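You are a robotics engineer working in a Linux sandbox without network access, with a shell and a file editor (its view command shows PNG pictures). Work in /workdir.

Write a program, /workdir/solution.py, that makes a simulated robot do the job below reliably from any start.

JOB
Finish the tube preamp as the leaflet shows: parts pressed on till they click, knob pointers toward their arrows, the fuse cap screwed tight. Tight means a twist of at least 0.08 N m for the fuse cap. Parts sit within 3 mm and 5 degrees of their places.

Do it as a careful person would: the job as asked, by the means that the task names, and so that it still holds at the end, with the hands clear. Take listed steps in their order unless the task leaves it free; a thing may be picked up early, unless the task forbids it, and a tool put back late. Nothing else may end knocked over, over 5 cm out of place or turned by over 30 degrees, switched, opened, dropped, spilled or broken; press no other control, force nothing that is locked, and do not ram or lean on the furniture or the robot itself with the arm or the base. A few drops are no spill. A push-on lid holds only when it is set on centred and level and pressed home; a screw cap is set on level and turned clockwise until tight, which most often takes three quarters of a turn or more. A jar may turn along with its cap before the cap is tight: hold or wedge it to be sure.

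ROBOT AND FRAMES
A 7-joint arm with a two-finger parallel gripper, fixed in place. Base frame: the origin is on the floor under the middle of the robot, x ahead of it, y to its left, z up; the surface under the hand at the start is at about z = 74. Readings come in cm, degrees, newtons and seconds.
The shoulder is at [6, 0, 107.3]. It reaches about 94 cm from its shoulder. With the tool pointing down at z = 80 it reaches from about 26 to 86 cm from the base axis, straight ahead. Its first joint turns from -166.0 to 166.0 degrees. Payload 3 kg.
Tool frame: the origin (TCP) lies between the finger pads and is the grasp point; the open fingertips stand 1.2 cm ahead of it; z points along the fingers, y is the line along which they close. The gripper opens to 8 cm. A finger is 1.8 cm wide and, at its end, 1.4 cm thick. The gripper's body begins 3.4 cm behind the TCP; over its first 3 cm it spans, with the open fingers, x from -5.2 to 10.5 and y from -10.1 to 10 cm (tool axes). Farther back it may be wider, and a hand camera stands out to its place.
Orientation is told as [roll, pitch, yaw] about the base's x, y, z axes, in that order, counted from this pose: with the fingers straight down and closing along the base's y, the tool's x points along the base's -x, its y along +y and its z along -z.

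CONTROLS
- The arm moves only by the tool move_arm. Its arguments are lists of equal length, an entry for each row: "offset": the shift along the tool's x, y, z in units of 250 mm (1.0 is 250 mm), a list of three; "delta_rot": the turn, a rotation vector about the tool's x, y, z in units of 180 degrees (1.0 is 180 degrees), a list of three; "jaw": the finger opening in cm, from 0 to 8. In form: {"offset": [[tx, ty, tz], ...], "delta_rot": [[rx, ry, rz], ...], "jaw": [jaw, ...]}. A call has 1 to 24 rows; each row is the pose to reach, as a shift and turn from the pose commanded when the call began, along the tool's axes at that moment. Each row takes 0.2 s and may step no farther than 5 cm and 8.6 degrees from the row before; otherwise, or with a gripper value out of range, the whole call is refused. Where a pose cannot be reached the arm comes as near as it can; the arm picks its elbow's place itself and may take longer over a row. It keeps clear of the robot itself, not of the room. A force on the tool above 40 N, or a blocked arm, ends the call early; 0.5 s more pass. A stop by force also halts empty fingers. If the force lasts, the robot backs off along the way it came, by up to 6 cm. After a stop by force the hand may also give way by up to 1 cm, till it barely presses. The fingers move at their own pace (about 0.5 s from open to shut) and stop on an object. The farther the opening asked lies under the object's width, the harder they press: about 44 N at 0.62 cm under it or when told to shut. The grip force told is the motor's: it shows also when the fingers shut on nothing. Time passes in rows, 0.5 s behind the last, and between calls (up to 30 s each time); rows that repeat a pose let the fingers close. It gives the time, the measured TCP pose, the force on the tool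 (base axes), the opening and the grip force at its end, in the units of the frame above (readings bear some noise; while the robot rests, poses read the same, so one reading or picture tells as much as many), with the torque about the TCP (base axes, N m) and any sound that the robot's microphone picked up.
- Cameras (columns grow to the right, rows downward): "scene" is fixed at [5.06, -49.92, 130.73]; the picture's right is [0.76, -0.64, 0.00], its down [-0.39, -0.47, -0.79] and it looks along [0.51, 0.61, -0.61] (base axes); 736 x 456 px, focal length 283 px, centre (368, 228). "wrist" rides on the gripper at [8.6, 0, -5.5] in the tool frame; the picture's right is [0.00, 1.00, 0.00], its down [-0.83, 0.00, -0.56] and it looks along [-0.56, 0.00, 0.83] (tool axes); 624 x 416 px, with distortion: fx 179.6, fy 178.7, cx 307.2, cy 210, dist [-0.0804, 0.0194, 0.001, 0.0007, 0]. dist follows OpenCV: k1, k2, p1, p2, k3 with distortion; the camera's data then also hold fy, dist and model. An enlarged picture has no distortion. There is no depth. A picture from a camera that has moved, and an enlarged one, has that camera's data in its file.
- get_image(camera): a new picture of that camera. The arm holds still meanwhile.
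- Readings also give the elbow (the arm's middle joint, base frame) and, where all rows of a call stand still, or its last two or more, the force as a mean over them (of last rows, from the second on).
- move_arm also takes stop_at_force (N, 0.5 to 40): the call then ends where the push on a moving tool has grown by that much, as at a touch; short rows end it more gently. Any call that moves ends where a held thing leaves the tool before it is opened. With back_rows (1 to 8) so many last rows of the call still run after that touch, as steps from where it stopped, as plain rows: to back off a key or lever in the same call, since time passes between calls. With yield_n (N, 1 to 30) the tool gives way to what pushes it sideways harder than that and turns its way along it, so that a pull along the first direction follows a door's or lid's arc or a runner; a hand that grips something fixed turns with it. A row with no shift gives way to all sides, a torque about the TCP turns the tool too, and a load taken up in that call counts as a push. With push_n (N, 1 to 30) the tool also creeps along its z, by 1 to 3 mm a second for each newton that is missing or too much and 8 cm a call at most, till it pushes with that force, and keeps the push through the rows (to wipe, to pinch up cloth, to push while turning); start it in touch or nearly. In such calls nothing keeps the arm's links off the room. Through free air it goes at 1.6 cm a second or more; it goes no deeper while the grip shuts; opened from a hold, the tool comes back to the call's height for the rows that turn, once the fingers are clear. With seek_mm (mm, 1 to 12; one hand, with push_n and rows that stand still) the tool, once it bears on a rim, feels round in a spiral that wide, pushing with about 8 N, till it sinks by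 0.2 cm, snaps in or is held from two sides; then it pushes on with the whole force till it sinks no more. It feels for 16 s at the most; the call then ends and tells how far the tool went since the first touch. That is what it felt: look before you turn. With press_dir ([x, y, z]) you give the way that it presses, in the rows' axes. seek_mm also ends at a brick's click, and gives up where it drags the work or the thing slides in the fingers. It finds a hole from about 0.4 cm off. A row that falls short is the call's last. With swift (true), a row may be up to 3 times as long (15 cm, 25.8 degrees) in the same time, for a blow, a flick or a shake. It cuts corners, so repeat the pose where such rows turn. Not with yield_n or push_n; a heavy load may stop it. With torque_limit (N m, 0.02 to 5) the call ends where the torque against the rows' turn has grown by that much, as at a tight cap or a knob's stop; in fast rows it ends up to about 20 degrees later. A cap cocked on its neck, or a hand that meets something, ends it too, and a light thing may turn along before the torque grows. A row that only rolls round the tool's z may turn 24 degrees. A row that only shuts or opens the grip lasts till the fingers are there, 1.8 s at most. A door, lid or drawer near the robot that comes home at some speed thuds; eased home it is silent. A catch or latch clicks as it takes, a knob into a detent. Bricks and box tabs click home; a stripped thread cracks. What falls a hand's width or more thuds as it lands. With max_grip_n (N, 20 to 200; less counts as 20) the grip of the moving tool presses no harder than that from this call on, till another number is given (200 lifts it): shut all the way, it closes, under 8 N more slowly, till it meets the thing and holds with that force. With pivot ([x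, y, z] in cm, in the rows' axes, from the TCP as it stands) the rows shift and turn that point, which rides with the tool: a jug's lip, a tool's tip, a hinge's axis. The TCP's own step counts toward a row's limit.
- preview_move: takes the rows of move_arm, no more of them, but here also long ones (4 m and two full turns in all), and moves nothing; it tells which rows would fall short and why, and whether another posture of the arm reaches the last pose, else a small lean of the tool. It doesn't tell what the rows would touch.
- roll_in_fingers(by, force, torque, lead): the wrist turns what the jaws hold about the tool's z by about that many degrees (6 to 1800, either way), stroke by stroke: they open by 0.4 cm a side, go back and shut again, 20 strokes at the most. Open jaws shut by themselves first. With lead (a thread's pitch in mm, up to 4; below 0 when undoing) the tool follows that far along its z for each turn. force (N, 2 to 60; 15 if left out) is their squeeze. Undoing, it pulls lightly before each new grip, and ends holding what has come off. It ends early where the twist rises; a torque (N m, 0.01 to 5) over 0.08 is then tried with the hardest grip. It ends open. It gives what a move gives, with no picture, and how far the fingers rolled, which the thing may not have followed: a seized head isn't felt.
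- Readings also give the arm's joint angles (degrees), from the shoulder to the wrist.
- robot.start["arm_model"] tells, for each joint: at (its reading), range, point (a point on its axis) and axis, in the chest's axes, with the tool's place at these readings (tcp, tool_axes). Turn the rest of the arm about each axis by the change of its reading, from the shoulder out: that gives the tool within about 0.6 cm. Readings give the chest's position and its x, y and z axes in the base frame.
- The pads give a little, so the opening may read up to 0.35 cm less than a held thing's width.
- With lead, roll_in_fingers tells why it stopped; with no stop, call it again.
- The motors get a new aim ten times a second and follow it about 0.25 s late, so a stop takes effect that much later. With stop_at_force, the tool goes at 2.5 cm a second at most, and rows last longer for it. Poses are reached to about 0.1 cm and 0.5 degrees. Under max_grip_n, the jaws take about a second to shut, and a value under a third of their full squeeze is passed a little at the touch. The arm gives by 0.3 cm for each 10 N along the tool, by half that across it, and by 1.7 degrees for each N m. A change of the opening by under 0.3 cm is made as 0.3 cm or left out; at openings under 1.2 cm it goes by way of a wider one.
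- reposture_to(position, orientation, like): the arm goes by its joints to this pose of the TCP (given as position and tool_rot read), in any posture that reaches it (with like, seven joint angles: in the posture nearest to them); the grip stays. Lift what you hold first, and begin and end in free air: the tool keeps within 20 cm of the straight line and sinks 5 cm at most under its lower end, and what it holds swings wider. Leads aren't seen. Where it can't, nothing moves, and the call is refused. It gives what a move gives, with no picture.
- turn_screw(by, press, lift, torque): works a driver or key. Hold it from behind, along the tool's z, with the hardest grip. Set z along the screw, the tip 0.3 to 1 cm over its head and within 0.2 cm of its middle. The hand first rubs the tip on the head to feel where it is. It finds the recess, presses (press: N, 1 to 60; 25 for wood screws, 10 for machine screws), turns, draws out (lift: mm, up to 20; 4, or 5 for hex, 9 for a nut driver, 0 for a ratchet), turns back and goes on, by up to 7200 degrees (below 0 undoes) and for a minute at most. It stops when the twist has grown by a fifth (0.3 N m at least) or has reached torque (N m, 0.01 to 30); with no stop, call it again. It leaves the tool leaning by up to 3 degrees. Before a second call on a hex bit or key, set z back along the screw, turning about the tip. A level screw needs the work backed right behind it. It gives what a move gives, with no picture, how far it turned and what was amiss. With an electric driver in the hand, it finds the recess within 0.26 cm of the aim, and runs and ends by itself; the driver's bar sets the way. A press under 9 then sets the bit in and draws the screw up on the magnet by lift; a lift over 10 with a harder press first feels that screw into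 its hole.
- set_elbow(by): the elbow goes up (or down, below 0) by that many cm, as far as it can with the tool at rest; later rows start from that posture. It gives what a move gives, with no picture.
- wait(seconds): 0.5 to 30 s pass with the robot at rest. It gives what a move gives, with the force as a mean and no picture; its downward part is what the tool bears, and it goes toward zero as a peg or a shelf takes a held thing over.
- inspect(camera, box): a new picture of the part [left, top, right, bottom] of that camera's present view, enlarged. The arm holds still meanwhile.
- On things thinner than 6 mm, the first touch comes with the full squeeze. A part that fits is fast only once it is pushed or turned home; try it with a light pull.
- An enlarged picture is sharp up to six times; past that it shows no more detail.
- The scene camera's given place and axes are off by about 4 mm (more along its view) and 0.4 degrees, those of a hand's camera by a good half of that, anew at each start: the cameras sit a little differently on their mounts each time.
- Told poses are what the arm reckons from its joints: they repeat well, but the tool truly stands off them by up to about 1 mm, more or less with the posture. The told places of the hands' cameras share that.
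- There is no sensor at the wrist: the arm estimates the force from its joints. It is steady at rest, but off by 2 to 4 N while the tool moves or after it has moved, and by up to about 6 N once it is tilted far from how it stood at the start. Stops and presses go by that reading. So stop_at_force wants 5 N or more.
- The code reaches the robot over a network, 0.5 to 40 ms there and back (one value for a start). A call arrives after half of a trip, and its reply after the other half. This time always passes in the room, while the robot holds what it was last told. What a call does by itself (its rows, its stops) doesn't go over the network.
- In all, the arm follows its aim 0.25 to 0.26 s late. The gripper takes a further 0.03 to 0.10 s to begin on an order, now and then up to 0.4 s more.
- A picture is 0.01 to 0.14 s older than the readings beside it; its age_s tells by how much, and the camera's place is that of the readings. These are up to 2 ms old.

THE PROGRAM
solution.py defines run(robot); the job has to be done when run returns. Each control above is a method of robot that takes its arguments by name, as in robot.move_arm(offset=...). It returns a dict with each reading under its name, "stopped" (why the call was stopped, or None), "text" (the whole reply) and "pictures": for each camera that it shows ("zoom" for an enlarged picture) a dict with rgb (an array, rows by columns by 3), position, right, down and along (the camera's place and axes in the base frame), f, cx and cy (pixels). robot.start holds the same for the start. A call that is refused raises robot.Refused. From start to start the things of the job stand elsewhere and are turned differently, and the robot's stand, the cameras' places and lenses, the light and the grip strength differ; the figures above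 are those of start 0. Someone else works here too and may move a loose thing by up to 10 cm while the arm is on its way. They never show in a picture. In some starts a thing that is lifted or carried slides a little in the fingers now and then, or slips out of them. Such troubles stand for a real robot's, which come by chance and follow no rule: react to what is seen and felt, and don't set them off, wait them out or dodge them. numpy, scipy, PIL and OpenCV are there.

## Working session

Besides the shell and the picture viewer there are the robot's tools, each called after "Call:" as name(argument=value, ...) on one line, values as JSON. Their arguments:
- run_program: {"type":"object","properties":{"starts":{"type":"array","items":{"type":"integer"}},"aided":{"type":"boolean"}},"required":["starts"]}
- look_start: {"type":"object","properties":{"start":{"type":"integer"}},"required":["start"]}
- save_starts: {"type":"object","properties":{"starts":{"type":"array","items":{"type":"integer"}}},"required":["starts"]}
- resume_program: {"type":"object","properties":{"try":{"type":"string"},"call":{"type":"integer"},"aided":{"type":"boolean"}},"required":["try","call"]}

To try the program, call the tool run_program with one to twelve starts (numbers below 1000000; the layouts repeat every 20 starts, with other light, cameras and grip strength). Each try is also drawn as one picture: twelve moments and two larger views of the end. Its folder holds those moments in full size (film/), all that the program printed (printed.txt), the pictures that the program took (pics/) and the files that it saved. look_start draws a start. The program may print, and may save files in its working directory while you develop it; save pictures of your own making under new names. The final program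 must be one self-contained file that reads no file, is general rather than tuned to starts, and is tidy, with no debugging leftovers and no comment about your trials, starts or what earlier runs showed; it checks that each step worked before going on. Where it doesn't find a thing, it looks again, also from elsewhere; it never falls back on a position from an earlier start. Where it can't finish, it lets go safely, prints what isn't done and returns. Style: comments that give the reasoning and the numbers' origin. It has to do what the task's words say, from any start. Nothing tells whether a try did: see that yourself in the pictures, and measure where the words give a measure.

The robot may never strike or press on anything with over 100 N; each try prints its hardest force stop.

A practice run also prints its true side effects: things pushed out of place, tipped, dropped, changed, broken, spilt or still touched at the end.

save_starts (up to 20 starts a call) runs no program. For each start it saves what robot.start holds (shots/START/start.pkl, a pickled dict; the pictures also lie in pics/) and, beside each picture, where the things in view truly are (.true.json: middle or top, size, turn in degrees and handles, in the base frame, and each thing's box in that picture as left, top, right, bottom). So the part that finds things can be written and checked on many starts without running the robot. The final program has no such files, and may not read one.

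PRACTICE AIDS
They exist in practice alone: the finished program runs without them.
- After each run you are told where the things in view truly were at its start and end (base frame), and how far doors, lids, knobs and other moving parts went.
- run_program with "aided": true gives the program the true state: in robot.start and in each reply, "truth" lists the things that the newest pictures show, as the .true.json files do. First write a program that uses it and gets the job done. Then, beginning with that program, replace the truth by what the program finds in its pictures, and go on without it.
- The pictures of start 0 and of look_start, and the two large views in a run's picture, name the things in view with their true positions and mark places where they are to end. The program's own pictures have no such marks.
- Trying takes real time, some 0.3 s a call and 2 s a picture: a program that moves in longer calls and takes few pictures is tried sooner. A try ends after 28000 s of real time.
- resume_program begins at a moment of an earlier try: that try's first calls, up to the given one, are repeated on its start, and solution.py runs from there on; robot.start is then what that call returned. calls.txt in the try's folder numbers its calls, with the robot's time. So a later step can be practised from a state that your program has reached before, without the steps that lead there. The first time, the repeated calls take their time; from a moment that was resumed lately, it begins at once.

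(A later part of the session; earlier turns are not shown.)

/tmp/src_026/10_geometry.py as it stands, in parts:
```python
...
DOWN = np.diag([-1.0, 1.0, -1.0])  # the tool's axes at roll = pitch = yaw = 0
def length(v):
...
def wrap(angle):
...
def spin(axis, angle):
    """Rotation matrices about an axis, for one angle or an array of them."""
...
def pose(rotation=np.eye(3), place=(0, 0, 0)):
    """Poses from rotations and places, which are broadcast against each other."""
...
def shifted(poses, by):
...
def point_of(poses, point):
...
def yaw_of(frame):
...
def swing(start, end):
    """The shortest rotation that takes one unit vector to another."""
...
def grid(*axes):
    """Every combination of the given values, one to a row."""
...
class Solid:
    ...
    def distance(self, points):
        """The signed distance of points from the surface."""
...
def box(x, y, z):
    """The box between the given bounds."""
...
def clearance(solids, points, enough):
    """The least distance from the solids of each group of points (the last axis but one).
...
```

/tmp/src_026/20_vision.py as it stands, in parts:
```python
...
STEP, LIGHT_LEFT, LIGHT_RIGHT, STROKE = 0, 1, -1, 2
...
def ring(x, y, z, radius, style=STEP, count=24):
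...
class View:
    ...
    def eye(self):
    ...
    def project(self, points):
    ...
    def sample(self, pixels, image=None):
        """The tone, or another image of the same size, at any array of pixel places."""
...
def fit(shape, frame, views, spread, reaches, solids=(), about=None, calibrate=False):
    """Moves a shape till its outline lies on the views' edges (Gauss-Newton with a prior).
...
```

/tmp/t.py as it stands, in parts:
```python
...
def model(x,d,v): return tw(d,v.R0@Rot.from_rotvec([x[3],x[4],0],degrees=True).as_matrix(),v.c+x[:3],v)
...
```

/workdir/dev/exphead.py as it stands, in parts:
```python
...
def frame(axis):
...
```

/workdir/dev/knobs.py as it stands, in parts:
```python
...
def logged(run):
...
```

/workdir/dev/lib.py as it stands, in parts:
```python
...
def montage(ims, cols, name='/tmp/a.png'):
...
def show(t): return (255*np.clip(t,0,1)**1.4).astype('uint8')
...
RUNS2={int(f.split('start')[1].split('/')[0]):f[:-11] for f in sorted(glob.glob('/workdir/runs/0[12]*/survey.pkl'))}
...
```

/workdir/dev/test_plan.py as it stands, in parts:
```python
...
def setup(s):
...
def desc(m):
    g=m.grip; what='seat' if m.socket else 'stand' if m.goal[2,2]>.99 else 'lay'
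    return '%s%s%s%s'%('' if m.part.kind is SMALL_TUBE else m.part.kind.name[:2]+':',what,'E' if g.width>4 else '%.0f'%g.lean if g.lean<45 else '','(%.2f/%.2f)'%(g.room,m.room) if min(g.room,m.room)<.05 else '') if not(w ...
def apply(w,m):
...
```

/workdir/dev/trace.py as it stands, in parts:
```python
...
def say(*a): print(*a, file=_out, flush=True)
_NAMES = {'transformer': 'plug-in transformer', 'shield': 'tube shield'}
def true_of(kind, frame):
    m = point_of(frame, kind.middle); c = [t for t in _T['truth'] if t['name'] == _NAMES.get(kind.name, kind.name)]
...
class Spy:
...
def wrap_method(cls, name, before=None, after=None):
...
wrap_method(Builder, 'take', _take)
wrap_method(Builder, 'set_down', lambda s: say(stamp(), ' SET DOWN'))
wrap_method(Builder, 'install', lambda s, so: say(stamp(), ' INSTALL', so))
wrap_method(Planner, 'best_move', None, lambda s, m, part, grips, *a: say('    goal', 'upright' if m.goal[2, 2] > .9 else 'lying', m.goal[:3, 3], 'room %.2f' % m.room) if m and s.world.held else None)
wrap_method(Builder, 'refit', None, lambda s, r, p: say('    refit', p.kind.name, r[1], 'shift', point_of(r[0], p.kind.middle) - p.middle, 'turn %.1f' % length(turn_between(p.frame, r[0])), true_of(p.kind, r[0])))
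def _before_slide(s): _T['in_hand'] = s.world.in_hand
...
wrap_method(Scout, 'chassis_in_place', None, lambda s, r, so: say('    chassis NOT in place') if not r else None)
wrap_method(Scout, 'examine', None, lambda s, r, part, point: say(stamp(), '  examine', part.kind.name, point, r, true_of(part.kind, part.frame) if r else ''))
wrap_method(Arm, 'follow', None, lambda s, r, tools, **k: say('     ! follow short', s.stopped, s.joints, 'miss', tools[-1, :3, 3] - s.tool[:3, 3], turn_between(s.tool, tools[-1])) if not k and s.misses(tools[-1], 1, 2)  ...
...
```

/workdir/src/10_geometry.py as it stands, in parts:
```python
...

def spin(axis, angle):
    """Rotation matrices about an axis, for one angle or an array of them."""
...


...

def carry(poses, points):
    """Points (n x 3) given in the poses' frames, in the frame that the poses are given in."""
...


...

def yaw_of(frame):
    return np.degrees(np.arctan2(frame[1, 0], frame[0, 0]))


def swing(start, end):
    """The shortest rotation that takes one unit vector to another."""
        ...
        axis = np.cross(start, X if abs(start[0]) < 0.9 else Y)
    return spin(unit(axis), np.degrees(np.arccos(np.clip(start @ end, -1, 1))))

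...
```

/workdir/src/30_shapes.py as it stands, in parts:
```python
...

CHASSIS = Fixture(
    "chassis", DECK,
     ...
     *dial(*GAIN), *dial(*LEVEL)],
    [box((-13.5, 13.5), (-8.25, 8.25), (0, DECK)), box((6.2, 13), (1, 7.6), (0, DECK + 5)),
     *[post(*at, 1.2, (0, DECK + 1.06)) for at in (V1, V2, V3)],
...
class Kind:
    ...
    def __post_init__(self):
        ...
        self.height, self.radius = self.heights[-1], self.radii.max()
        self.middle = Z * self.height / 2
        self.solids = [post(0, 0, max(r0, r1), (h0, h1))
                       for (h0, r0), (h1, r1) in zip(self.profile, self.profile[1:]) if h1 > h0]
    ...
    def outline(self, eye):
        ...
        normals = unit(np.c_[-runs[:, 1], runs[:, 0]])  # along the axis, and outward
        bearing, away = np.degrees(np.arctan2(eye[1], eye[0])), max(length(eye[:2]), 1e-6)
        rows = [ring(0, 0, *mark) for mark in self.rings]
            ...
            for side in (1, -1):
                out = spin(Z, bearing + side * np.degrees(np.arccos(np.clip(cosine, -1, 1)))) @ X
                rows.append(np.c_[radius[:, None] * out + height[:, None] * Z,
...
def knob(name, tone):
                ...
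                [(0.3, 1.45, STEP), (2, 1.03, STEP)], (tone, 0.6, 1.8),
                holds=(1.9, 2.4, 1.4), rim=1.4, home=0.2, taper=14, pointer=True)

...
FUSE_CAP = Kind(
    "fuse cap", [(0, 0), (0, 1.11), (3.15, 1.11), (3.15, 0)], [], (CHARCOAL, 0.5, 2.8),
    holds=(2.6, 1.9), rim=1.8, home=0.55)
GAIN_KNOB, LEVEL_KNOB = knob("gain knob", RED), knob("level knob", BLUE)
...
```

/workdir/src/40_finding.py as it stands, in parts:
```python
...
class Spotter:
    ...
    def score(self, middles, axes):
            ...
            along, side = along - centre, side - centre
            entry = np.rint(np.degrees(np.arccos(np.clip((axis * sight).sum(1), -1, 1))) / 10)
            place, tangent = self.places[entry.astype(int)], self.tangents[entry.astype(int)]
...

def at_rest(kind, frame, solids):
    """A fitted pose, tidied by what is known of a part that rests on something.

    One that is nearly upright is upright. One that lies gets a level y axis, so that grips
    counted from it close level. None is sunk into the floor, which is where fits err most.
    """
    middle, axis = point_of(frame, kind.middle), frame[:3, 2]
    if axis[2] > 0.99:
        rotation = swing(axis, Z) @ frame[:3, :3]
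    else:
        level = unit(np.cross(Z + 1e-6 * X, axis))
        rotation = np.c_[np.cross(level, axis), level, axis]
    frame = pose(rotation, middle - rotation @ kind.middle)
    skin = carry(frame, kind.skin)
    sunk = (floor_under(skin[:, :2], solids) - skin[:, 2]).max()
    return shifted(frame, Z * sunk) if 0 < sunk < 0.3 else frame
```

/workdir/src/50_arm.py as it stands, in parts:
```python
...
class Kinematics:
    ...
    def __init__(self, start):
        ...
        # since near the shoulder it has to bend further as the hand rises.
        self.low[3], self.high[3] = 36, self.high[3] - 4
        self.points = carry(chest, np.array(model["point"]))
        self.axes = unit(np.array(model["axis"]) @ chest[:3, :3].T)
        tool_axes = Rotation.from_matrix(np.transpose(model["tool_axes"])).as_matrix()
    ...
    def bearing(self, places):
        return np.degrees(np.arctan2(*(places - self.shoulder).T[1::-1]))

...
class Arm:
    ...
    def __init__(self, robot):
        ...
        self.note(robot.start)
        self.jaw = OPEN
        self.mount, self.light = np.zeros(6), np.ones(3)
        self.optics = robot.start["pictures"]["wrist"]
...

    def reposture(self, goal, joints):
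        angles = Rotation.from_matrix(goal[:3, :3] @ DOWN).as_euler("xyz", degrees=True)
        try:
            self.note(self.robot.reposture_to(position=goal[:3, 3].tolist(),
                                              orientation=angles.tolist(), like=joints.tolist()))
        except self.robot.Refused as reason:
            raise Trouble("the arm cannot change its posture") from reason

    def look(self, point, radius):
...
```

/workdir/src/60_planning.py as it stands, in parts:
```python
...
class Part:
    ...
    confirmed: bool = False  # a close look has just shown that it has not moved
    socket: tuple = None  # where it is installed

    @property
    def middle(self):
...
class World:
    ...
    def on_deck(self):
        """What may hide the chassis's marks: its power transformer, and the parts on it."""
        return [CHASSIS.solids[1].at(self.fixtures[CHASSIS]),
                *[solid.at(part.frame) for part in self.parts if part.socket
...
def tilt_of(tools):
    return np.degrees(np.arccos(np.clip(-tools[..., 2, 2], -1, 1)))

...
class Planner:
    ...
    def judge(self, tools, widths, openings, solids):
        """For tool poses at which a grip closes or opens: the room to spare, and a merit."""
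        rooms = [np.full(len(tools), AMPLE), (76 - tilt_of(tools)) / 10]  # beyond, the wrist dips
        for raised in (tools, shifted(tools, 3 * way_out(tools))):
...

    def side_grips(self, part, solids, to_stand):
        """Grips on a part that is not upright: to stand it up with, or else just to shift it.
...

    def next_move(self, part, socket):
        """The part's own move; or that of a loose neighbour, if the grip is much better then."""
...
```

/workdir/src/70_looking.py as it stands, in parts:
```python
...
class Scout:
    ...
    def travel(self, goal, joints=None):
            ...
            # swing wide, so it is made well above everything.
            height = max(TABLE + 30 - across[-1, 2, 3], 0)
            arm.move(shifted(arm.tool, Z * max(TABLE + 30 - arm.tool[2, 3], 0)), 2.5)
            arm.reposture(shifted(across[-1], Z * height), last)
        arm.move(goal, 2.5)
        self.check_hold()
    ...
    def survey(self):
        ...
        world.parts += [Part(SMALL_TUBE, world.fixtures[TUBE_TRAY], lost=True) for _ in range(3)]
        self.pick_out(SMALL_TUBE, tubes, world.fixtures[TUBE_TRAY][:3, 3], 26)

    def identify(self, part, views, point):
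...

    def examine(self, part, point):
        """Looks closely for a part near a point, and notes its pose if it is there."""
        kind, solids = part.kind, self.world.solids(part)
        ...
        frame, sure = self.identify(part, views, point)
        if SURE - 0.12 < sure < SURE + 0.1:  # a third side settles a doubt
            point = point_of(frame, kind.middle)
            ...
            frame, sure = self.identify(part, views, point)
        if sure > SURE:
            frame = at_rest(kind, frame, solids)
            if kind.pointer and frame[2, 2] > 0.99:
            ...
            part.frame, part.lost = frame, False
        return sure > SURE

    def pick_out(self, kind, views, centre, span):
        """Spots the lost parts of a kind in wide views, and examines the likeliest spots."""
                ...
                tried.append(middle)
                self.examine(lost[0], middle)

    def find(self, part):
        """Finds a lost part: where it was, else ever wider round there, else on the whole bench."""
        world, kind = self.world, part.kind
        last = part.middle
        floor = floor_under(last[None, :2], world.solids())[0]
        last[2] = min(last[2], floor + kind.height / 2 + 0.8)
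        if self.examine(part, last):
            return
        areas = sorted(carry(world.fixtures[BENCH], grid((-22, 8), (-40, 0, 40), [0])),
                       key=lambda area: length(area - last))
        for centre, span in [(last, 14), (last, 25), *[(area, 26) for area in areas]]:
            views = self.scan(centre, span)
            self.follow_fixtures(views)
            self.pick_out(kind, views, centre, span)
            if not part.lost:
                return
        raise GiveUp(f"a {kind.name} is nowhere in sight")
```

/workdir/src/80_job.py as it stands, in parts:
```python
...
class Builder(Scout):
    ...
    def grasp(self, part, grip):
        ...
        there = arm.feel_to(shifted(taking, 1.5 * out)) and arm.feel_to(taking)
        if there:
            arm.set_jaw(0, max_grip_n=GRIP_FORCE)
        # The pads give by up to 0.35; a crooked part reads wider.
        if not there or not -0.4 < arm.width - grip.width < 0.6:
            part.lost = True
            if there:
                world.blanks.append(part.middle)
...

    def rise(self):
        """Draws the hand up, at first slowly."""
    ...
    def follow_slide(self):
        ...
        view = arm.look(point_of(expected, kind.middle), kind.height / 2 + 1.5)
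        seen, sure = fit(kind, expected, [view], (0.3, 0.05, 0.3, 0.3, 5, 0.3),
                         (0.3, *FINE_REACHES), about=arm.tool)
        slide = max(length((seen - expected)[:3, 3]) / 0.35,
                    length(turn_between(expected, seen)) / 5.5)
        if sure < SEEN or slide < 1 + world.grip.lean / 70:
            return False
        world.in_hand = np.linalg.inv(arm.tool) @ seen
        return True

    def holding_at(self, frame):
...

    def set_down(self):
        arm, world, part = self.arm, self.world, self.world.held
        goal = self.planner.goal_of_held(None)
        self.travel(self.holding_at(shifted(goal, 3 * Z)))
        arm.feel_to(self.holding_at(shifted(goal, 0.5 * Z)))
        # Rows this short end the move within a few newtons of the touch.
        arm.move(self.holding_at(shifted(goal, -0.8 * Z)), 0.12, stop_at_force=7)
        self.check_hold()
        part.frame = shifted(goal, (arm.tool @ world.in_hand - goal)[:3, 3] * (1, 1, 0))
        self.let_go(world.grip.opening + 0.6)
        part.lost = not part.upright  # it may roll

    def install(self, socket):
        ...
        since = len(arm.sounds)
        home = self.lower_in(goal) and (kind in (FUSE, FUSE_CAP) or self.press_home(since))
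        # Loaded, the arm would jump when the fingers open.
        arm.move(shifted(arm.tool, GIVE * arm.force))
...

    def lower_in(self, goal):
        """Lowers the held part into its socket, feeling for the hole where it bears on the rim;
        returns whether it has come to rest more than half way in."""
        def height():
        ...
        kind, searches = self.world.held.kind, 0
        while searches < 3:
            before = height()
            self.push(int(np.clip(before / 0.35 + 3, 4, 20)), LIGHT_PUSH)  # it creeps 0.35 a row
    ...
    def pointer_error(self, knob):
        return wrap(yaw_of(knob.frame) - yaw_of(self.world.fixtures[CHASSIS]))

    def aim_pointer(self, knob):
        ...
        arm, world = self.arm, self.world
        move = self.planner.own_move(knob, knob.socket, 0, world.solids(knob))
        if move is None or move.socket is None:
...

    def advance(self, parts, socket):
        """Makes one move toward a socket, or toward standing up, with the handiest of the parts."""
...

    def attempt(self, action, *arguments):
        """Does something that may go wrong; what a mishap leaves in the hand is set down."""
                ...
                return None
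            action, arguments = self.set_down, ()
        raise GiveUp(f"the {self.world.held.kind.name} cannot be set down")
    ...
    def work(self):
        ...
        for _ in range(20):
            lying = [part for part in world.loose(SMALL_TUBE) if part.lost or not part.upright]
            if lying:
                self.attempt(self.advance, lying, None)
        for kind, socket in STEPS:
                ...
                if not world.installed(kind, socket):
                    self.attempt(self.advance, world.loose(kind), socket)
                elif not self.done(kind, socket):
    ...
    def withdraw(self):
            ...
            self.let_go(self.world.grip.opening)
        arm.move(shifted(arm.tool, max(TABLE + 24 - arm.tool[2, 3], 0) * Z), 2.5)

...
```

```bash
cd /workdir; cp -r src /tmp/src_028; python3 - <<'EOF'
import re
def sub(f, a, b, n=1):
    s=open(f).read(); assert s.count(a)>=1, (f,a); open(f,'w').write(s.replace(a,b) if n==0 else s.replace(a,b,n))
# shapes
f='src/30_shapes.py'
sub(f,'''CHASSIS = Fixture(''','''POWER_TRANSFORMER = box((6.2, 13), (1, 7.6), (0, DECK + 5))
CHASSIS = Fixture(''')
sub(f,'''(0, DECK)), box((6.2, 13), (1, 7.6), (0, DECK + 5)),''','''(0, DECK)), POWER_TRANSFORMER,''')
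sub(f,'''        self.middle = Z * self.height / 2
''','''        self.middle, self.squat = Z * self.height / 2, self.height < 4
''')
sub(f,'holds=(1.9, 2.4, 1.4), rim=1.4, home=0.2, taper=14','holds=(1.9, 2.4, 1.55), rim=1.4, home=0.2, taper=12')
sub(f,'''(3.15, 0)], [], (CHARCOAL, 0.5, 2.8),
    holds=(2.6, 1.9)''','''(3.15, 0)], [(0, 0.65, LIGHT_LEFT)],
    (CHARCOAL, 0.5, 2.8), holds=(2.6, 1.9)''')
# finding
f='src/40_finding.py'
s=open(f).read(); i=s.index('def at_rest(')
s=s[:i]+'''def at_rest(kind, frame, solids):
    """A fitted pose, tidied by what is known of a part that rests on something.

    One that is nearly upright is upright, and one whose ends are within a fit's error of lying
    flat lies flat. One that lies gets a level y axis, so that grips counted from it close
    level. None is sunk into the floor, which is where fits err most.
    """
    def sunk(frame):
        skin = carry(frame, kind.skin)
        return (floor_under(skin[:, :2], solids) - skin[:, 2]).max()

    def turned(rotation):
        return pose(rotation, point_of(frame, kind.middle) - rotation @ kind.middle)

    axis, ends = frame[:3, 2], np.array([0 * Z, kind.height * Z])
    if axis[2] > 0.99:
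        tidy = turned(swing(axis, Z) @ frame[:3, :3])
    else:
        heading = spin(Z, np.degrees(np.arctan2(axis[1], axis[0])))
        flat = turned(heading @ spin(Y, 90 + kind.taper))
        flat = shifted(flat, Z * sunk(flat))
        if length(carry(flat, ends) - carry(frame, ends)).max() < 0.2:
            return flat
        tidy = turned(heading @ spin(Y, np.degrees(np.arccos(np.clip(axis[2], -1, 1)))))
    return shifted(tidy, Z * sunk(tidy)) if 0 < sunk(tidy) < 0.3 else tidy
'''
open(f,'w').write(s)
# arm
f='src/50_arm.py'
sub(f,'''        self.low[3], self.high[3] = 36, self.high[3] - 4
''','''        self.low[3], self.high[3] = 36, self.high[3] - 4
        self.low[5] = 12  # in line with the forearm, the wrist flips over
''')
sub(f,'''        self.jaw = OPEN
        self.mount''','''        self.jaw, self.home = OPEN, (self.tool, self.joints)
        self.mount''')
sub(f,'''    def reposture(self, goal, joints):
        angles''','''    def reposture(self, goal, joints):
        """Goes to a pose by the joints; returns False where the arm refuses."""
        angles''')
sub(f,'''        except self.robot.Refused as reason:
            raise Trouble("the arm cannot change its posture") from reason
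''','''        except self.robot.Refused:
            return False
        return True
''')
# planning
f='src/60_planning.py'
sub(f,'CHASSIS.solids[1].at(','POWER_TRANSFORMER.at(')
sub(f,"rooms = [np.full(len(tools), AMPLE), (76 - tilt_of(tools)) / 10]  # beyond, the wrist dips","rooms = [np.full(len(tools), AMPLE)]")
s=open(f).read(); i=s.index('    def side_grips('); j=s.index('    def next_move(')
s=s[:i]+'''    def standing_grip(self, part, leans, solids):
        """A grip to stand up a lying part with: the hand leans over its top, by an angle between
        the two `leans`, with the camera on that side.

        The part's x axis points down, so a turn of 0 comes from above.
        """
        kind = part.kind
        highest = min(max(kind.holds), kind.height - 0.1)
        return self.climb(part, 180, (-40, leans[0], 0, min(kind.holds), 0.2, 0, 0.6),
                          (40, leans[1], 0, highest, kind.short, 0, 2), solids)

    def shifting_grips(self, part, solids):
        """Grips to lay down elsewhere a part that lies or is upside down; the best first."""
        kind, slope = part.kind, np.degrees(np.arccos(part.frame[2, 2]))
        turn, spans = 40, [np.clip([slope - 40, slope + 40], 35, 150)]
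        if slope > 150:  # the hand takes the quarter turn partly before, partly after
            turn, spans = 180, [(116, 122), (122, 128), (135, 150)]
        grips = [self.climb(part, roll, (-turn, low, -30, 0.2 * kind.height, 0.2, 0, 0.6),
                            (turn, high, 30, 0.8 * kind.height, kind.short, 0, 2), solids)
                 for roll in (0, 180) for low, high in spans]
        if kind.height < OPEN - 1:
            grips += [self.climb(part, roll, (-turn, 75, -15, kind.height / 2, 0.2, -0.55, 0.6),
                                 (turn, 105, 15, kind.height / 2, kind.short, 0.55, 2), solids)
                      for roll in (90, 270)]
        return sorted(grips, key=lambda grip: -grip.merit)

    def on_mat(self, places):
        """Whether places are well on the mat, against which glass shows best."""
        mat = box(*MAT, (-50, 50)).at(self.world.fixtures[BENCH])
        return mat.distance(places) < -2.5

    def rests(self, part, upright):
        """Poses of a part that stands, or lies, on the bench with room around it."""
        places = grid(*[np.arange(*bounds, 2) for bounds in WORK_AREA], [0])
        places = carry(self.world.fixtures[BENCH], places)
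        room = clearance(self.world.solids(part)[1:], places[:, None] + Z, 10)  # not the bench top
        # The hand gets at a place from all sides between 34 and 70 from the shoulder.
        off_reach = np.abs(length((places - self.model.shoulder)[:, :2]) - 52)
        cost = (off_reach / 8 + np.maximum(off_reach - 18, 0) + length(places - part.middle) / 25
                - room - 4 * self.on_mat(places))
        chosen = []
        for index in np.argsort(cost):
            if room[index] > 4.5 and all(length(places[index] - other) > 5 for other in chosen):
                chosen.append(places[index])
        rotation = spin(Y, 0 if upright else 90 + part.kind.taper)
        turned = spin(Z, np.arange(0, 360, 20)) @ rotation
        offsets = turned @ part.kind.middle * (1, 1, 0) + Z * (part.kind.skin @ rotation[2]).min()
        return pose(turned, np.reshape(chosen[:9], (-1, 1, 3)) - offsets).reshape(-1, 4, 4)

    def perches(self):
        """Poses of a part that stands on the power transformer, beside which the hand can hang."""
        top = self.world.fixtures[CHASSIS] @ POWER_TRANSFORMER.frame
        places = grid((0, 1), (-0.8, 0.8), [POWER_TRANSFORMER.half[2]])
        return (top @ pose(spin(Z, np.arange(0, 360, 10)), places[:, None])).reshape(-1, 4, 4)

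    def seats(self, part, socket):
        """Poses of a part at home in a socket; a knob's pointer has to face the back."""
        turns = spin(Z, [0] if part.kind.pointer else np.arange(0, 360, 10))
        return self.world.seat(socket, part.kind.home) @ pose(turns)

    def best_move(self, part, grips, slack, goals, socket=None):
        """The best pair of one of the grips and one of the goals, or None."""
        kind, solids = part.kind, self.world.solids(part)
        grips = [grip for grip in grips if grip.room >= -slack]
        if not grips or len(goals) == 0:
            return None
        appeal = 0.8 * self.on_mat(goals[:, :3, 3])
        if goals[0, 2, 2] < 0.9:  # it is laid down so as to be stood up next, even if it rolls
            lean = 90 if kind.squat else 65
            stand = goals @ grip_poses(180, *np.c_[0, lean, 0, kind.holds[0], kind.short, 0].T)
            appeal += 2 * np.min([self.judge(shifted(stand, aside * goals[:, :3, 1]), kind.width,
                                             kind.width + 2, solids)[1] for aside in (-1.5, 1.5)], 0)
        # Grips that differ only in how they come at the part are alike at the goal.
        distinct = {}
        for grip in grips:
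            distinct.setdefault(((np.round(grip.pose, 3) + 0.0).tobytes(), grip.opening), grip)
        grips = list(distinct.values())[:max(8, 1500 // len(goals))]
        jaws = np.repeat([(grip.width, grip.opening) for grip in grips], len(goals), 0)
        room, merit = self.judge(np.vstack([goals @ grip.pose for grip in grips]), *jaws.T, solids)
        merit = merit.reshape(len(grips), -1) + appeal + [[grip.merit] for grip in grips]
        best = np.where(room >= -slack, merit.ravel(), -np.inf).argmax()
        if room[best] < -slack:
            return None
        return Move(part, grips[best // len(goals)], goals[best % len(goals)], socket)

    def goal_of_held(self, socket):
        """Where to bring the held part as it now lies in the fingers: a socket, or the bench."""
        world, part = self.world, self.world.held
        grip = replace(world.grip, pose=np.linalg.inv(world.in_hand), room=AMPLE)
        choices = ([self.seats(part, socket)] if socket else
                   [self.rests(part, True), self.rests(part, False)])
        for slack in (0.1, 0.4):
            for goals in choices:
                if move := self.best_move(part, [grip], slack, goals):
                    return move.goal
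        raise Trouble(f"there is no room for the hand with the {part.kind.name}")

    def upright_move(self, part, socket, slack, solids):
        """Pressing is surest along the fingers, so a part that can only be had with them leaning
        far is first set down nearer. A fuse needs no pressing and would hardly stand."""
        any_lean = (0, -10, 10, -20, 20, -30, 30)
        choices = [((0,), socket, 0), ((-8, 8), socket, 0), ((-15, 15), socket, 0),
                   ((-22, -15, -8, 0, 8, 15, 22), socket, 0.1)] if socket else []
        choices.append((any_lean, socket if part.kind is FUSE else None, slack))
        for leans, goal, leeway in choices:
            goals = self.seats(part, goal) if goal else self.rests(part, True)
            if move := self.best_move(part, self.top_grips(part, leans, solids), leeway, goals, goal):
                return move
        return None

    def standing_move(self, part, socket, solids):
        """With less lean than 61 the camera meets the bench as the part is taken, and with more
        than 66 the hand does as it is stood there. Squat parts need more, so they are stood up
        higher when their turn has come: the fuse in its holder, the others on a perch."""
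        if not part.kind.squat:
            grip = self.standing_grip(part, (61, 66), solids)
            return self.best_move(part, [grip], -0.1, self.rests(part, True))
        if not socket:
            return None
        grips = [self.standing_grip(part, (lean, lean + 3), solids) for lean in (70, 78, 83, 88)]
        if part.kind is FUSE:
            return self.best_move(part, grips, 0.05, self.seats(part, socket), socket)
        return self.best_move(part, grips, -0.1, self.perches())

    def own_move(self, part, socket, slack, solids):
        """The move of a part that gets it farthest toward its socket, or just out of the way."""
        if part.upright:
            return self.upright_move(part, socket, slack, solids)
        return (self.standing_move(part, socket, solids) or self.best_move(
            part, self.shifting_grips(part, solids), slack, self.rests(part, False)))

'''+s[j:]
s=s.replace('''    socket: tuple
    room: float  # at the goal
''','''    socket: tuple
''')
open(f,'w').write(s)
# looking
f='src/70_looking.py'
sub(f,'''            height = max(TABLE + 30 - across[-1, 2, 3], 0)
            arm.move(shifted(arm.tool, Z * max(TABLE + 30 - arm.tool[2, 3], 0)), 2.5)
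            arm.reposture(shifted(across[-1], Z * height), last)
''','''            arm.move(at_least(arm.tool, TABLE + 30), 2.5)
            high = at_least(across[-1], TABLE + 30), last
            if not (arm.reposture(*high) or arm.reposture(*arm.home) and arm.reposture(*high)):
                raise Trouble("the arm cannot change its posture")
''')
sub('src/10_geometry.py','''def carry(''','''def at_least(frame, height):
    return shifted(frame, Z * max(height - frame[2, 3], 0))


def carry(''')
sub(f,'''    def examine(self, part, point):
        """Looks closely for a part near a point, and notes its pose if it is there."""''','''    def examine(self, part, point, enough):
        """Looks closely for a part near a point, and notes its pose if that is sure enough."""''')
sub(f,'if SURE - 0.12 < sure < SURE + 0.1:','if enough - 0.12 < sure < SURE + 0.1:')
sub(f,'        if sure > SURE:\n','        if sure > enough:\n')
sub(f,'        return sure > SURE\n','')
sub(f,'def pick_out(self, kind, views, centre, span):','def pick_out(self, kind, views, centre, span, enough):')
sub(f,'self.examine(lost[0], middle)','self.examine(lost[0], middle, enough)')
sub(f,'[:3, 3], 26)\n','[:3, 3], 26, SURE)\n')
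s=open(f).read(); i=s.index('    def find(self, part)')
s=s[:i]+'''    def find(self, part):
        """Finds a lost part: where it was, else ever wider round there, else on the whole bench.

        Against a ground of its own tone a part fits worse, so less is asked as the search goes on.
        """
        world, kind = self.world, part.kind
        last = part.middle
        floor = floor_under(last[None, :2], world.solids())[0]
        last[2] = min(last[2], floor + kind.height / 2 + 0.8)
        self.examine(part, last, SURE)
        areas = sorted(carry(world.fixtures[BENCH], grid((-22, 8), (-40, 0, 40), [0])),
                       key=lambda area: length(area - last))
        searches = [(last, 14, SURE), (last, 25, 0.33), *[(area, 26, 0.33) for area in areas],
                    (last, 14, 0.25), *[(area, 26, 0.25) for area in areas]]
        while part.lost and searches:
            centre, span, enough = searches.pop(0)
            views = self.scan(centre, span)
            self.follow_fixtures(views)
            self.pick_out(kind, views, centre, span, enough)
        if part.lost:
            raise GiveUp(f"a {kind.name} is nowhere in sight")
'''
open(f,'w').write(s)
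# job
f='src/80_job.py'
sub(f,'''        if there:
            arm.set_jaw(0, max_grip_n=GRIP_FORCE)
        # The pads give by up to 0.35; a crooked part reads wider.
        if not there or not -0.4 < arm.width - grip.width < 0.6:''','''        if there:
            if kind is FUSE and not part.upright:  # so thin that the fingertips have to touch down
                self.touch_down(shifted(taking, -0.4 * Z))
            arm.set_jaw(0, max_grip_n=GRIP_FORCE)
        # The pads give by up to 0.35; a crooked part reads wider.
        if not there or not grip.width - 0.4 < arm.width < max(grip.width, 2 * kind.radius) + 0.6:''')
sub(f,'''    def rise(self):''','''    def touch_down(self, goal):
        """Moves in rows so short that it ends within a few newtons of a touch."""
        self.arm.move(goal, 0.12, stop_at_force=7)

    def rise(self):''')
sub(f,'''        seen, sure = fit(kind, expected, [view], (0.3, 0.05, 0.3, 0.3, 5, 0.3),
                         (0.3, *FINE_REACHES), about=arm.tool)
''','''        fits = [fit(kind, shifted(expected, -sunk * Z), [view], (0.3, 0.05, 0.3, 0.3, 5, 0.3),
                    (0.3, *FINE_REACHES), about=arm.tool) for sunk in np.arange(0, 2.1, 0.25)]
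        # The true pose meets a third more edges than a wrong one, on average.
        seen, sure = max(fits, key=lambda fitted: fitted[1] * (1.15 if fitted is fits[0] else 1))
''')
sub(f,'''    def set_down(self):
        arm, world, part = self.arm, self.world, self.world.held
        goal = self.planner.goal_of_held(None)
''','''    def set_down(self, goal):
        arm, world, part = self.arm, self.world, self.world.held
''')
sub(f,'''        # Rows this short end the move within a few newtons of the touch.
        arm.move(self.holding_at(shifted(goal, -0.8 * Z)), 0.12, stop_at_force=7)
''','''        self.touch_down(self.holding_at(shifted(goal, -0.8 * Z)))
''')
sub(f,'''        part.lost = not part.upright  # it may roll
''','''        # It may roll; and which way a knob points, or which end of the cap is up, is best seen now.
        part.lost = not part.upright or part.kind.squat

    def put_aside(self):
        """Frees the hand after a mishap, after which the part is looked at afresh."""
        part = self.world.held
        self.set_down(self.planner.goal_of_held(None))
        part.lost = True
''')
sub(f,'''        home = self.lower_in(goal) and (kind in (FUSE, FUSE_CAP) or self.press_home(since))
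''','''        home = self.lower_in(goal, since) and (kind in (FUSE, FUSE_CAP) or self.press_home(since))
''')
sub(f,'def lower_in(self, goal):','def lower_in(self, goal, since):')
sub(f,'''        returns whether it has come to rest more than half way in."""''','''        returns whether it has clicked, or come to rest more than half way in."""''')
sub(f,'''        while searches < 3:
            before''','''        while searches < 3 and not self.arm.heard("snap", since):
            before''')
sub(f,'''                break
        return False

    def press_home''','''                break
        return self.arm.heard("snap", since)

    def press_home''')
sub(f,'move = self.planner.own_move(knob, knob.socket, 0, world.solids(knob))','move = self.planner.upright_move(knob, knob.socket, 0, world.solids(knob))')
s=open(f).read(); i=s.index('    def advance('); j=s.index('    def attempt(')
s=s[:i]+'''    def advance(self, kind, socket):
        """Makes one move toward a socket or, with none given, toward standing the parts up."""
        world = self.world
        for part in world.loose():
            if part.lost:
                self.find(part)

        def urgency(part):
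            """What has dropped only gets harder to reach as the chassis fills."""
            room = clearance(world.solids(part)[1:], part.middle[None] + Z, 9)
            return part.middle[2] > TABLE + DECK + 0.2, not part.upright, room

        parts = [part for part in world.loose(kind) if socket or not part.upright]
        for part in sorted(parts, key=urgency, reverse=True):
            if move := self.planner.next_move(part, socket):
                self.take(move.part, move.grip)
                return self.install(socket) if move.socket else self.set_down(move.goal)
        for part in parts:
            part.lost = True  # it may have been seen wrongly
        if parts:
            raise Trouble(f"no grip can be had on the {kind.name}")

'''+s[j:]
s=s.replace('action, arguments = self.set_down, ()','action, arguments = self.put_aside, ()')
s=s.replace('''            lying = [part for part in world.loose(SMALL_TUBE) if part.lost or not part.upright]
            if lying:
                self.attempt(self.advance, lying, None)''','''            if any(part.lost or not part.upright for part in world.loose(SMALL_TUBE)):
                self.attempt(self.advance, SMALL_TUBE, None)''')
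s=s.replace('self.attempt(self.advance, world.loose(kind), socket)','self.attempt(self.advance, kind, socket)')
s=s.replace('arm.move(shifted(arm.tool, max(TABLE + 24 - arm.tool[2, 3], 0) * Z), 2.5)','arm.move(at_least(arm.tool, TABLE + 24), 2.5)')
open(f,'w').write(s)
EOF
sed -i "s/'(%.2f\/%.2f)'%(g.room,m.room) if min(g.room,m.room)<.05/'(%.2f)'%g.room if g.room<.05/; s/min(g.room,m.room)>.05/g.room>.05/" dev/test_plan.py
cat > dev/test_squat.py <<'EOF'
exec(open('/workdir/dev/test_plan.py').read().split("def job")[0])
def job(s):
    out=[]; dice=np.random.default_rng(s); t=time.time()
    for K,inv in ((FUSE,0),(FUSE_CAP,0),(FUSE_CAP,1),(LEVEL_KNOB,0),(GAIN_KNOB,1)):
        w,P=setup(s)
        for k,so in STEPS:
            p=w.loose(k)[0]
            if k is K: break
            p.frame,p.socket=w.seat(so,k.home),so
        while True:
            at=point_of(w.fixtures[BENCH],(dice.uniform(-22,5),dice.uniform(-25,15),0))
            if clearance(w.solids(p)[1:],at[None]+Z,9)>3 and 30<length(at[:2]-(6,0))<75: break
        F=pose(spin(Z,dice.uniform(0,360))@spin(Y,180 if inv else 90+K.taper),at); F=shifted(F,Z*(74-carry(F,K.skin)[:,2].min()))
        p.frame=at_rest(K,F,w.solids(p)); o=[]
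        for n in range(5):
            m=P.next_move(p,so)
            if m is None: o.append('STUCK'); break
            o.append('%s%.0f%s'%('seat' if m.socket else 'stand' if m.goal[2,2]>.99 else 'lay',m.grip.lean,'(%.2f)'%m.grip.room if m.grip.room<.05 else '')); apply(w,m)
            if m.socket: break
        out.append(K.name[-4:]+('^' if inv else '')+':'+','.join(o))
    return s,out,time.time()-t
if __name__=='__main__':
  cv2.setNumThreads(1)
  with mp.Pool(2) as pl:
    for s,o,t in pl.imap(job,[int(a) for a in sys.argv[1:]] or list(RUNS2)): print(s,'%.0fs'%t,' '.join(o),flush=True)
EOF
export OMP_NUM_THREADS=1; time python3 dev/test_squat.py
```

```text
/workdir/src/60_planning.py:258: RuntimeWarning: invalid value encountered in arccos
  kind, slope = part.kind, np.degrees(np.arccos(part.frame[2, 2]))
multiprocessing.pool.RemoteTraceback: 
"""
Traceback (most recent call last):
  File "/workdir/dev/test_squat.py", line 16, in job
    m=P.next_move(p,so)
  File "/workdir/src/60_planning.py", line 379, in next_move
    move = self.own_move(part, socket, 0.3, solids)
  File "/workdir/src/60_planning.py", line 374, in own_move
    part, self.shifting_grips(part, solids), slack, self.rests(part, False)))
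          ~~~~~~~~~~~~~~~~~~~^^^^^^^^^^^^^^
  File "/workdir/src/60_planning.py", line 262, in shifting_grips
    grips = [self.climb(part, roll, (-turn, low, -30, 0.2 * kind.height, 0.2, 0, 0.6),
             ~~~~~~~~~~^^^^^^^^^^^^^^^^^^^^^^^^^^^^^^^^^^^^^^^^^^^^^^^^^^^^^^^^^^^^^^^
  File "/workdir/src/60_planning.py", line 237, in climb
    best = self.grips(part, roll, self.dice.uniform(low, high, (400, 7)), solids)[:10]
                                  ~~~~~~~~~~~~~~~~~^^^^^^^^^^^^^^^^^^^^^
  File "numpy/random/_generator.pyx", line 1111, in numpy.random._generator.Generator.uniform
OverflowError: Range exceeds valid bounds
"""

The above exception was the direct cause of the following exception:

Traceback (most recent call last):
  File "/workdir/dev/test_squat.py", line 25, in <module>
    for s,o,t in pl.imap(job,[int(a) for a in sys.argv[1:]] or list(RUNS2)): print(s,'%.0fs'%t,' '.join(o),flush=True)
                 ~~~~~~~^^^^^^^^^^^^^^^^^^^^^^^^^^^^^^^^^^^^^^^^^^^^^^^^^^^
OverflowError: Range exceeds valid bounds

real	0m23.415s
user	0m41.221s
sys	0m4.961s
```

```bash
cd /workdir; grep -n "arccos\|arctan2" src/*.py; python3 - <<'EOF'
def sub(f, a, b):
    s=open(f).read(); assert s.count(a)==1, (f,a); open(f,'w').write(s.replace(a,b))
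sub('src/10_geometry.py','''def spin(''','''def angle_of(cosine):
    return np.degrees(np.arccos(np.clip(cosine, -1, 1)))


def bearing_of(v):
    """The direction of vectors as seen from above, counted from x toward y."""
    return np.degrees(np.arctan2(v[..., 1], v[..., 0]))


def spin(''')
sub('src/10_geometry.py','np.degrees(np.arccos(np.clip(start @ end, -1, 1)))','angle_of(start @ end)')
sub('src/10_geometry.py','''def yaw_of(frame):
    return np.degrees(np.arctan2(frame[1, 0], frame[0, 0]))


''','')
sub('src/30_shapes.py','np.degrees(np.arctan2(eye[1], eye[0]))','bearing_of(eye)')
sub('src/30_shapes.py','np.degrees(np.arccos(np.clip(cosine, -1, 1)))','angle_of(cosine)')
sub('src/40_finding.py','np.degrees(np.arccos(np.clip((axis * sight).sum(1), -1, 1)))','angle_of((axis * sight).sum(1))')
sub('src/40_finding.py','np.degrees(np.arctan2(axis[1], axis[0]))','bearing_of(axis)')
sub('src/40_finding.py','np.degrees(np.arccos(np.clip(axis[2], -1, 1)))','angle_of(axis[2])')
sub('src/50_arm.py','np.degrees(np.arctan2(*(places - self.shoulder).T[1::-1]))','bearing_of(places - self.shoulder)')
sub('src/60_planning.py','np.degrees(np.arccos(np.clip(-tools[..., 2, 2], -1, 1)))','angle_of(-tools[..., 2, 2])')
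sub('src/60_planning.py','np.degrees(np.arccos(part.frame[2, 2]))','angle_of(part.frame[2, 2])')
sub('src/80_job.py','wrap(yaw_of(knob.frame) - yaw_of(self.world.fixtures[CHASSIS]))','bearing_of(knob.frame[:3, 0] @ self.world.fixtures[CHASSIS][:3, :3])')
sub('dev/trace.py','def true_of(','def yaw_of(f): return bearing_of(f[:3, 0])\ndef true_of(')
sub('dev/trace.py',"lambda s: say(stamp(), ' SET DOWN')","lambda s, g: say(stamp(), ' SET DOWN', 'upright' if g[2, 2] > .9 else 'lying', g[:3, 3])")
sub('dev/trace.py',"""wrap_method(Planner, 'best_move', None, lambda s, m, part, grips, *a: say('    goal', 'upright' if m.goal[2, 2] > .9 else 'lying', m.goal[:3, 3], 'room %.2f' % m.room) if m and s.world.held else None)\n""","")
sub('dev/trace.py',"lambda s, r, part, point: say(stamp(), '  examine', part.kind.name, point, r, true_of(part.kind, part.frame) if r else '')","lambda s, r, part, point, e: say(stamp(), '  examine', part.kind.name, point, not part.lost, true_of(part.kind, part.frame) if not part.lost else '')")
EOF
export OMP_NUM_THREADS=1; time python3 dev/test_squat.py
```

```text
src/10_geometry.py:75:    return np.degrees(np.arctan2(frame[1, 0], frame[0, 0]))
src/10_geometry.py:83:    return spin(unit(axis), np.degrees(np.arccos(np.clip(start @ end, -1, 1))))
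src/30_shapes.py:151:        bearing, away = np.degrees(np.arctan2(eye[1], eye[0])), max(length(eye[:2]), 1e-6)
src/30_shapes.py:168:                out = spin(Z, bearing + side * np.degrees(np.arccos(np.clip(cosine, -1, 1)))) @ X
src/40_finding.py:105:            entry = np.rint(np.degrees(np.arccos(np.clip((axis * sight).sum(1), -1, 1))) / 10)
src/40_finding.py:264:        heading = spin(Z, np.degrees(np.arctan2(axis[1], axis[0])))
src/40_finding.py:269:        tidy = turned(heading @ spin(Y, np.degrees(np.arccos(np.clip(axis[2], -1, 1)))))
src/50_arm.py:67:        return np.degrees(np.arctan2(*(places - self.shoulder).T[1::-1]))
src/50_arm.py:73:            yaw = np.degrees(np.arctan2(-tools[:, 1, 0] - tools[:, 0, 1],
src/60_planning.py:100:    return np.degrees(np.arccos(np.clip(-tools[..., 2, 2], -1, 1)))
src/60_planning.py:258:        kind, slope = part.kind, np.degrees(np.arccos(part.frame[2, 2]))
1 49s fuse:STUCK  cap:stand89,seat0  cap^:lay122,stand91,seat0 knob:lay80,stand90,seat0 knob^:lay150,stand91,seat0
25 53s fuse:lay90(-0.03),lay88(-0.03),lay90(-0.02),lay90(-0.05),lay90(-0.02)  cap:lay90,stand85,seat0  cap^:lay122,stand91,seat0 knob:lay102,stand91,seat0 knob^:lay128,stand91,seat0
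27 74s fuse:lay90(-0.14),lay89(-0.03),lay90(-0.03),lay90(-0.02),lay90(-0.00)  cap:lay112,stand73,seat0  cap^:lay122,lay96,stand73,seat0 knob:lay101,lay91,lay94,lay95,lay90 knob^:lay150,lay98,lay93,lay93,lay91
28 51s fuse:lay95(-0.12),seat91(-0.01)  cap:stand91,seat0  cap^:lay122(-0.04),stand83,seat0 knob:lay86,stand85,seat0 knob^:lay150,stand78,seat0
20 40s fuse:lay90(-0.26),seat90(-0.01)  cap:stand73,seat0  cap^:lay122(-0.14),stand81,seat0 knob:lay84,stand85,seat0 knob^:lay150,stand91,seat0
22 35s fuse:lay87(-0.11),seat91(-0.01)  cap:stand71,seat0  cap^:lay122(-0.09),stand91,seat0 knob:lay90,stand91,seat0 knob^:lay150,stand91,seat0
23 20s fuse:seat90(-0.01)  cap:lay90,stand86,seat0  cap^:lay122,stand86,seat0 knob:stand73,seat0 knob^:lay150,stand91,seat0
24 59s fuse:lay90(-0.03),lay89(-0.03),lay90(-0.03),lay90(-0.01),lay89(-0.02)  cap:stand72,seat0  cap^:lay122,stand81,seat0 knob:lay90,stand90,seat0 knob^:lay128,stand91,seat0
26 24s fuse:seat90(-0.01)  cap:stand81,seat0  cap^:lay122,stand89,seat0 knob:lay123,stand83,seat0 knob^:lay150,stand86,seat0
29 30s fuse:seat90(-0.01)  cap:lay90,stand86,seat0  cap^:lay122,stand85,seat0 knob:lay131,stand80,seat0 knob^:lay150,stand81,seat0
30 47s fuse:lay90(-0.07),seat90(-0.01)  cap:stand70,seat0  cap^:lay122,stand90,seat0 knob:lay75,stand91,seat0 knob^:lay150(0.00),stand89,seat0
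31 48s fuse:lay90(-0.04),lay89(-0.03),lay90(-0.02),lay90(-0.01),lay88(-0.03)  cap:lay90,stand80,seat0  cap^:lay122,stand85,seat0 knob:stand72,seat0 knob^:lay150,stand86,seat0
32 39s fuse:lay90(-0.09),seat91(-0.01)  cap:lay103,stand86,seat0  cap^:lay122,stand91,seat0 knob:lay95,stand73,seat0 knob^:lay150,stand81,seat0
33 25s fuse:lay93(-0.15),seat91(-0.01)  cap:stand90,seat0  cap^:lay122,stand81,seat0 knob:lay126,stand85,seat0 knob^:lay150,stand91,seat0
35 26s fuse:seat90(-0.00)  cap:stand91,seat0  cap^:lay122,stand90,seat0 knob:lay90,stand91,seat0 knob^:lay150,stand91,seat8
36 26s fuse:lay91(-0.03),seat90(-0.01)  cap:stand71,seat0  cap^:lay122,stand88,seat0 knob:stand86,seat0 knob^:lay150,stand85,seat0
37 28s fuse:lay90(-0.03),seat91(-0.01)  cap:lay86,stand85,seat0  cap^:lay122,stand81,seat0 knob:stand73,seat0 knob^:lay150,stand91,seat0
38 41s fuse:seat90(-0.00)  cap:stand91,seat0  cap^:lay122,stand89,seat0 knob:lay117,stand91,seat0 knob^:lay150,stand91,seat0
real	6m9.878s
user	11m3.156s
sys	0m48.448s
```

```bash
cd /workdir; export OMP_NUM_THREADS=1; cat > /tmp/t.py <<'EOF'
exec(open('/workdir/dev/test_plan.py').read().split("def job")[0])
for s,K in ((1,FUSE),(25,FUSE),(24,FUSE),(31,FUSE),(27,LEVEL_KNOB)):
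    w,P=setup(s)
    for k,so in STEPS:
        p=w.loose(k)[0]
        if k is K: break
        p.frame,p.socket=w.seat(so,k.home),so
    goals=P.seats(p,so) if K is FUSE else P.perches(); solids=w.solids(p)
    print(s,K.name,goals[0,:3,3],'r %.0f'%length(goals[0,:2,3]-(6,0)),'chassis x rel. to bearing %.0f'%wrap(bearing_of(w.fixtures[CHASSIS][:3,0])-bearing_of(goals[0,:3,3]-(6,0,0))))
    for lean in (66,72,78,84,90):
      for roll in (180,0):
        T=goals@grip_poses(roll,*np.c_[0,lean,0,3.1 if K is FUSE else 1.9,.95,0].T)
        room,_=P.judge(T,K.width,K.width+1.5,solids)
        j,ok=P.model.solve(T); hand=room_for(HAND_SKIN,T,solids,1.5)>.3; fa=P.model.forearm_room(j,solids)>0
        print('   ',lean,roll,'best %.2f'%room.max(),'n ok',(room>0).sum(),'reach',ok.sum(),'hand',hand.sum(),'reach&hand',(ok&hand).sum(),'&forearm',(ok&hand&fa).sum())
EOF
python3 /tmp/t.py
```

```text
1 fuse [42.57 38.74 78.8 ] r 53 chassis x rel. to bearing -90
    66 180 best 0.28 n ok 8 reach 30 hand 14 reach&hand 8 &forearm 8
    66 0 best 0.12 n ok 6 reach 28 hand 12 reach&hand 6 &forearm 6
    72 180 best 0.27 n ok 7 reach 30 hand 13 reach&hand 8 &forearm 8
    72 0 best -0.37 n ok 0 reach 29 hand 0 reach&hand 0 &forearm 0
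    78 180 best 0.27 n ok 6 reach 26 hand 12 reach&hand 7 &forearm 7
    78 0 best -0.81 n ok 0 reach 25 hand 0 reach&hand 0 &forearm 0
    84 180 best 0.28 n ok 4 reach 24 hand 7 reach&hand 4 &forearm 4
    84 0 best -1.13 n ok 0 reach 21 hand 0 reach&hand 0 &forearm 0
    90 180 best 0.27 n ok 4 reach 24 hand 6 reach&hand 4 &forearm 4
    90 0 best -1.12 n ok 0 reach 20 hand 0 reach&hand 0 &forearm 0
25 fuse [74.02 19.03 78.8 ] r 71 chassis x rel. to bearing 16
    66 180 best 0.28 n ok 4 reach 16 hand 7 reach&hand 4 &forearm 4
    66 0 best 0.12 n ok 4 reach 16 hand 7 reach&hand 4 &forearm 4
    72 180 best 0.27 n ok 3 reach 15 hand 5 reach&hand 3 &forearm 3
    72 0 best -0.37 n ok 0 reach 14 hand 0 reach&hand 0 &forearm 0
    78 180 best 0.27 n ok 2 reach 15 hand 4 reach&hand 2 &forearm 2
    78 0 best -0.81 n ok 0 reach 14 hand 0 reach&hand 0 &forearm 0
    84 180 best 0.28 n ok 1 reach 16 hand 2 reach&hand 1 &forearm 1
    84 0 best -1.13 n ok 0 reach 14 hand 0 reach&hand 0 &forearm 0
    90 180 best -0.29 n ok 0 reach 15 hand 2 reach&hand 0 &forearm 0
    90 0 best -1.13 n ok 0 reach 9 hand 0 reach&hand 0 &forearm 0
24 fuse [63.4  49.27 78.8 ] r 76 chassis x rel. to bearing 17
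    66 180 best 0.28 n ok 3 reach 13 hand 5 reach&hand 3 &forearm 3
    66 0 best 0.12 n ok 3 reach 13 hand 5 reach&hand 3 &forearm 3
    72 180 best 0.27 n ok 2 reach 13 hand 3 reach&hand 2 &forearm 2
    72 0 best -0.37 n ok 0 reach 12 hand 0 reach&hand 0 &forearm 0
    78 180 best -0.07 n ok 0 reach 12 hand 2 reach&hand 0 &forearm 0
    78 0 best -0.81 n ok 0 reach 11 hand 0 reach&hand 0 &forearm 0
    84 180 best -0.24 n ok 0 reach 13 hand 1 reach&hand 0 &forearm 0
    84 0 best -1.13 n ok 0 reach 10 hand 0 reach&hand 0 &forearm 0
    90 180 best -0.43 n ok 0 reach 13 hand 0 reach&hand 0 &forearm 0
    90 0 best -1.13 n ok 0 reach 8 hand 0 reach&hand 0 &forearm 0
31 fuse [80.69  2.56 78.8 ] r 75 chassis x rel. to bearing 22
    66 180 best 0.28 n ok 3 reach 13 hand 6 reach&hand 3 &forearm 3
    66 0 best 0.12 n ok 3 reach 16 hand 6 reach&hand 3 &forearm 3
    72 180 best 0.16 n ok 1 reach 12 hand 5 reach&hand 1 &forearm 1
    72 0 best -0.37 n ok 0 reach 13 hand 0 reach&hand 0 &forearm 0
    78 180 best -0.07 n ok 0 reach 13 hand 3 reach&hand 0 &forearm 0
    78 0 best -0.81 n ok 0 reach 13 hand 0 reach&hand 0 &forearm 0
    84 180 best -0.24 n ok 0 reach 12 hand 2 reach&hand 0 &forearm 0
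    84 0 best -1.13 n ok 0 reach 10 hand 0 reach&hand 0 &forearm 0
    90 180 best -0.43 n ok 0 reach 12 hand 2 reach&hand 0 &forearm 0
    90 0 best -1.12 n ok 0 reach 8 hand 0 reach&hand 0 &forearm 0
27 level knob [75.91 21.3  83.8 ] r 73 chassis x rel. to bearing -18
    66 180 best 0.32 n ok 13 reach 62 hand 25 reach&hand 14 &forearm 14
    66 0 best 0.00 n ok 0 reach 66 hand 12 reach&hand 1 &forearm 1
    72 180 best 0.04 n ok 5 reach 53 hand 15 reach&hand 5 &forearm 5
    72 0 best -0.30 n ok 0 reach 58 hand 10 reach&hand 0 &forearm 0
    78 180 best -0.24 n ok 0 reach 52 hand 8 reach&hand 0 &forearm 0
    78 0 best -0.32 n ok 0 reach 54 hand 8 reach&hand 0 &forearm 0
    84 180 best -0.40 n ok 0 reach 54 hand 7 reach&hand 0 &forearm 0
    84 0 best -0.40 n ok 0 reach 50 hand 7 reach&hand 0 &forearm 0
    90 180 best -0.43 n ok 0 reach 52 hand 4 reach&hand 0 &forearm 0
    90 0 best -0.43 n ok 0 reach 42 hand 4 reach&hand 0 &forearm 0
```

```bash
cd /workdir; export OMP_NUM_THREADS=1; cat > /tmp/t.py <<'EOF'
exec(open('/workdir/dev/hands.py').read().split("if __name__")[0])
L,pics,view=logged('026_start22')
F=L['fixtures']['chassis']
V=[view(n) for n in range(5,9)]
ty=np.arange(10,-10,-.03); tx=np.arange(-15,15,.03)
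P=carry(F,grid(ty,tx,[DECK])[:,[1,0,2]])
ims=[show(v.sample(v.project(P)).reshape(len(ty),len(tx),3)) for v in V[:2]]
montage(ims,1)
EOF
python3 /tmp/t.py
```

```text
(no output)
```

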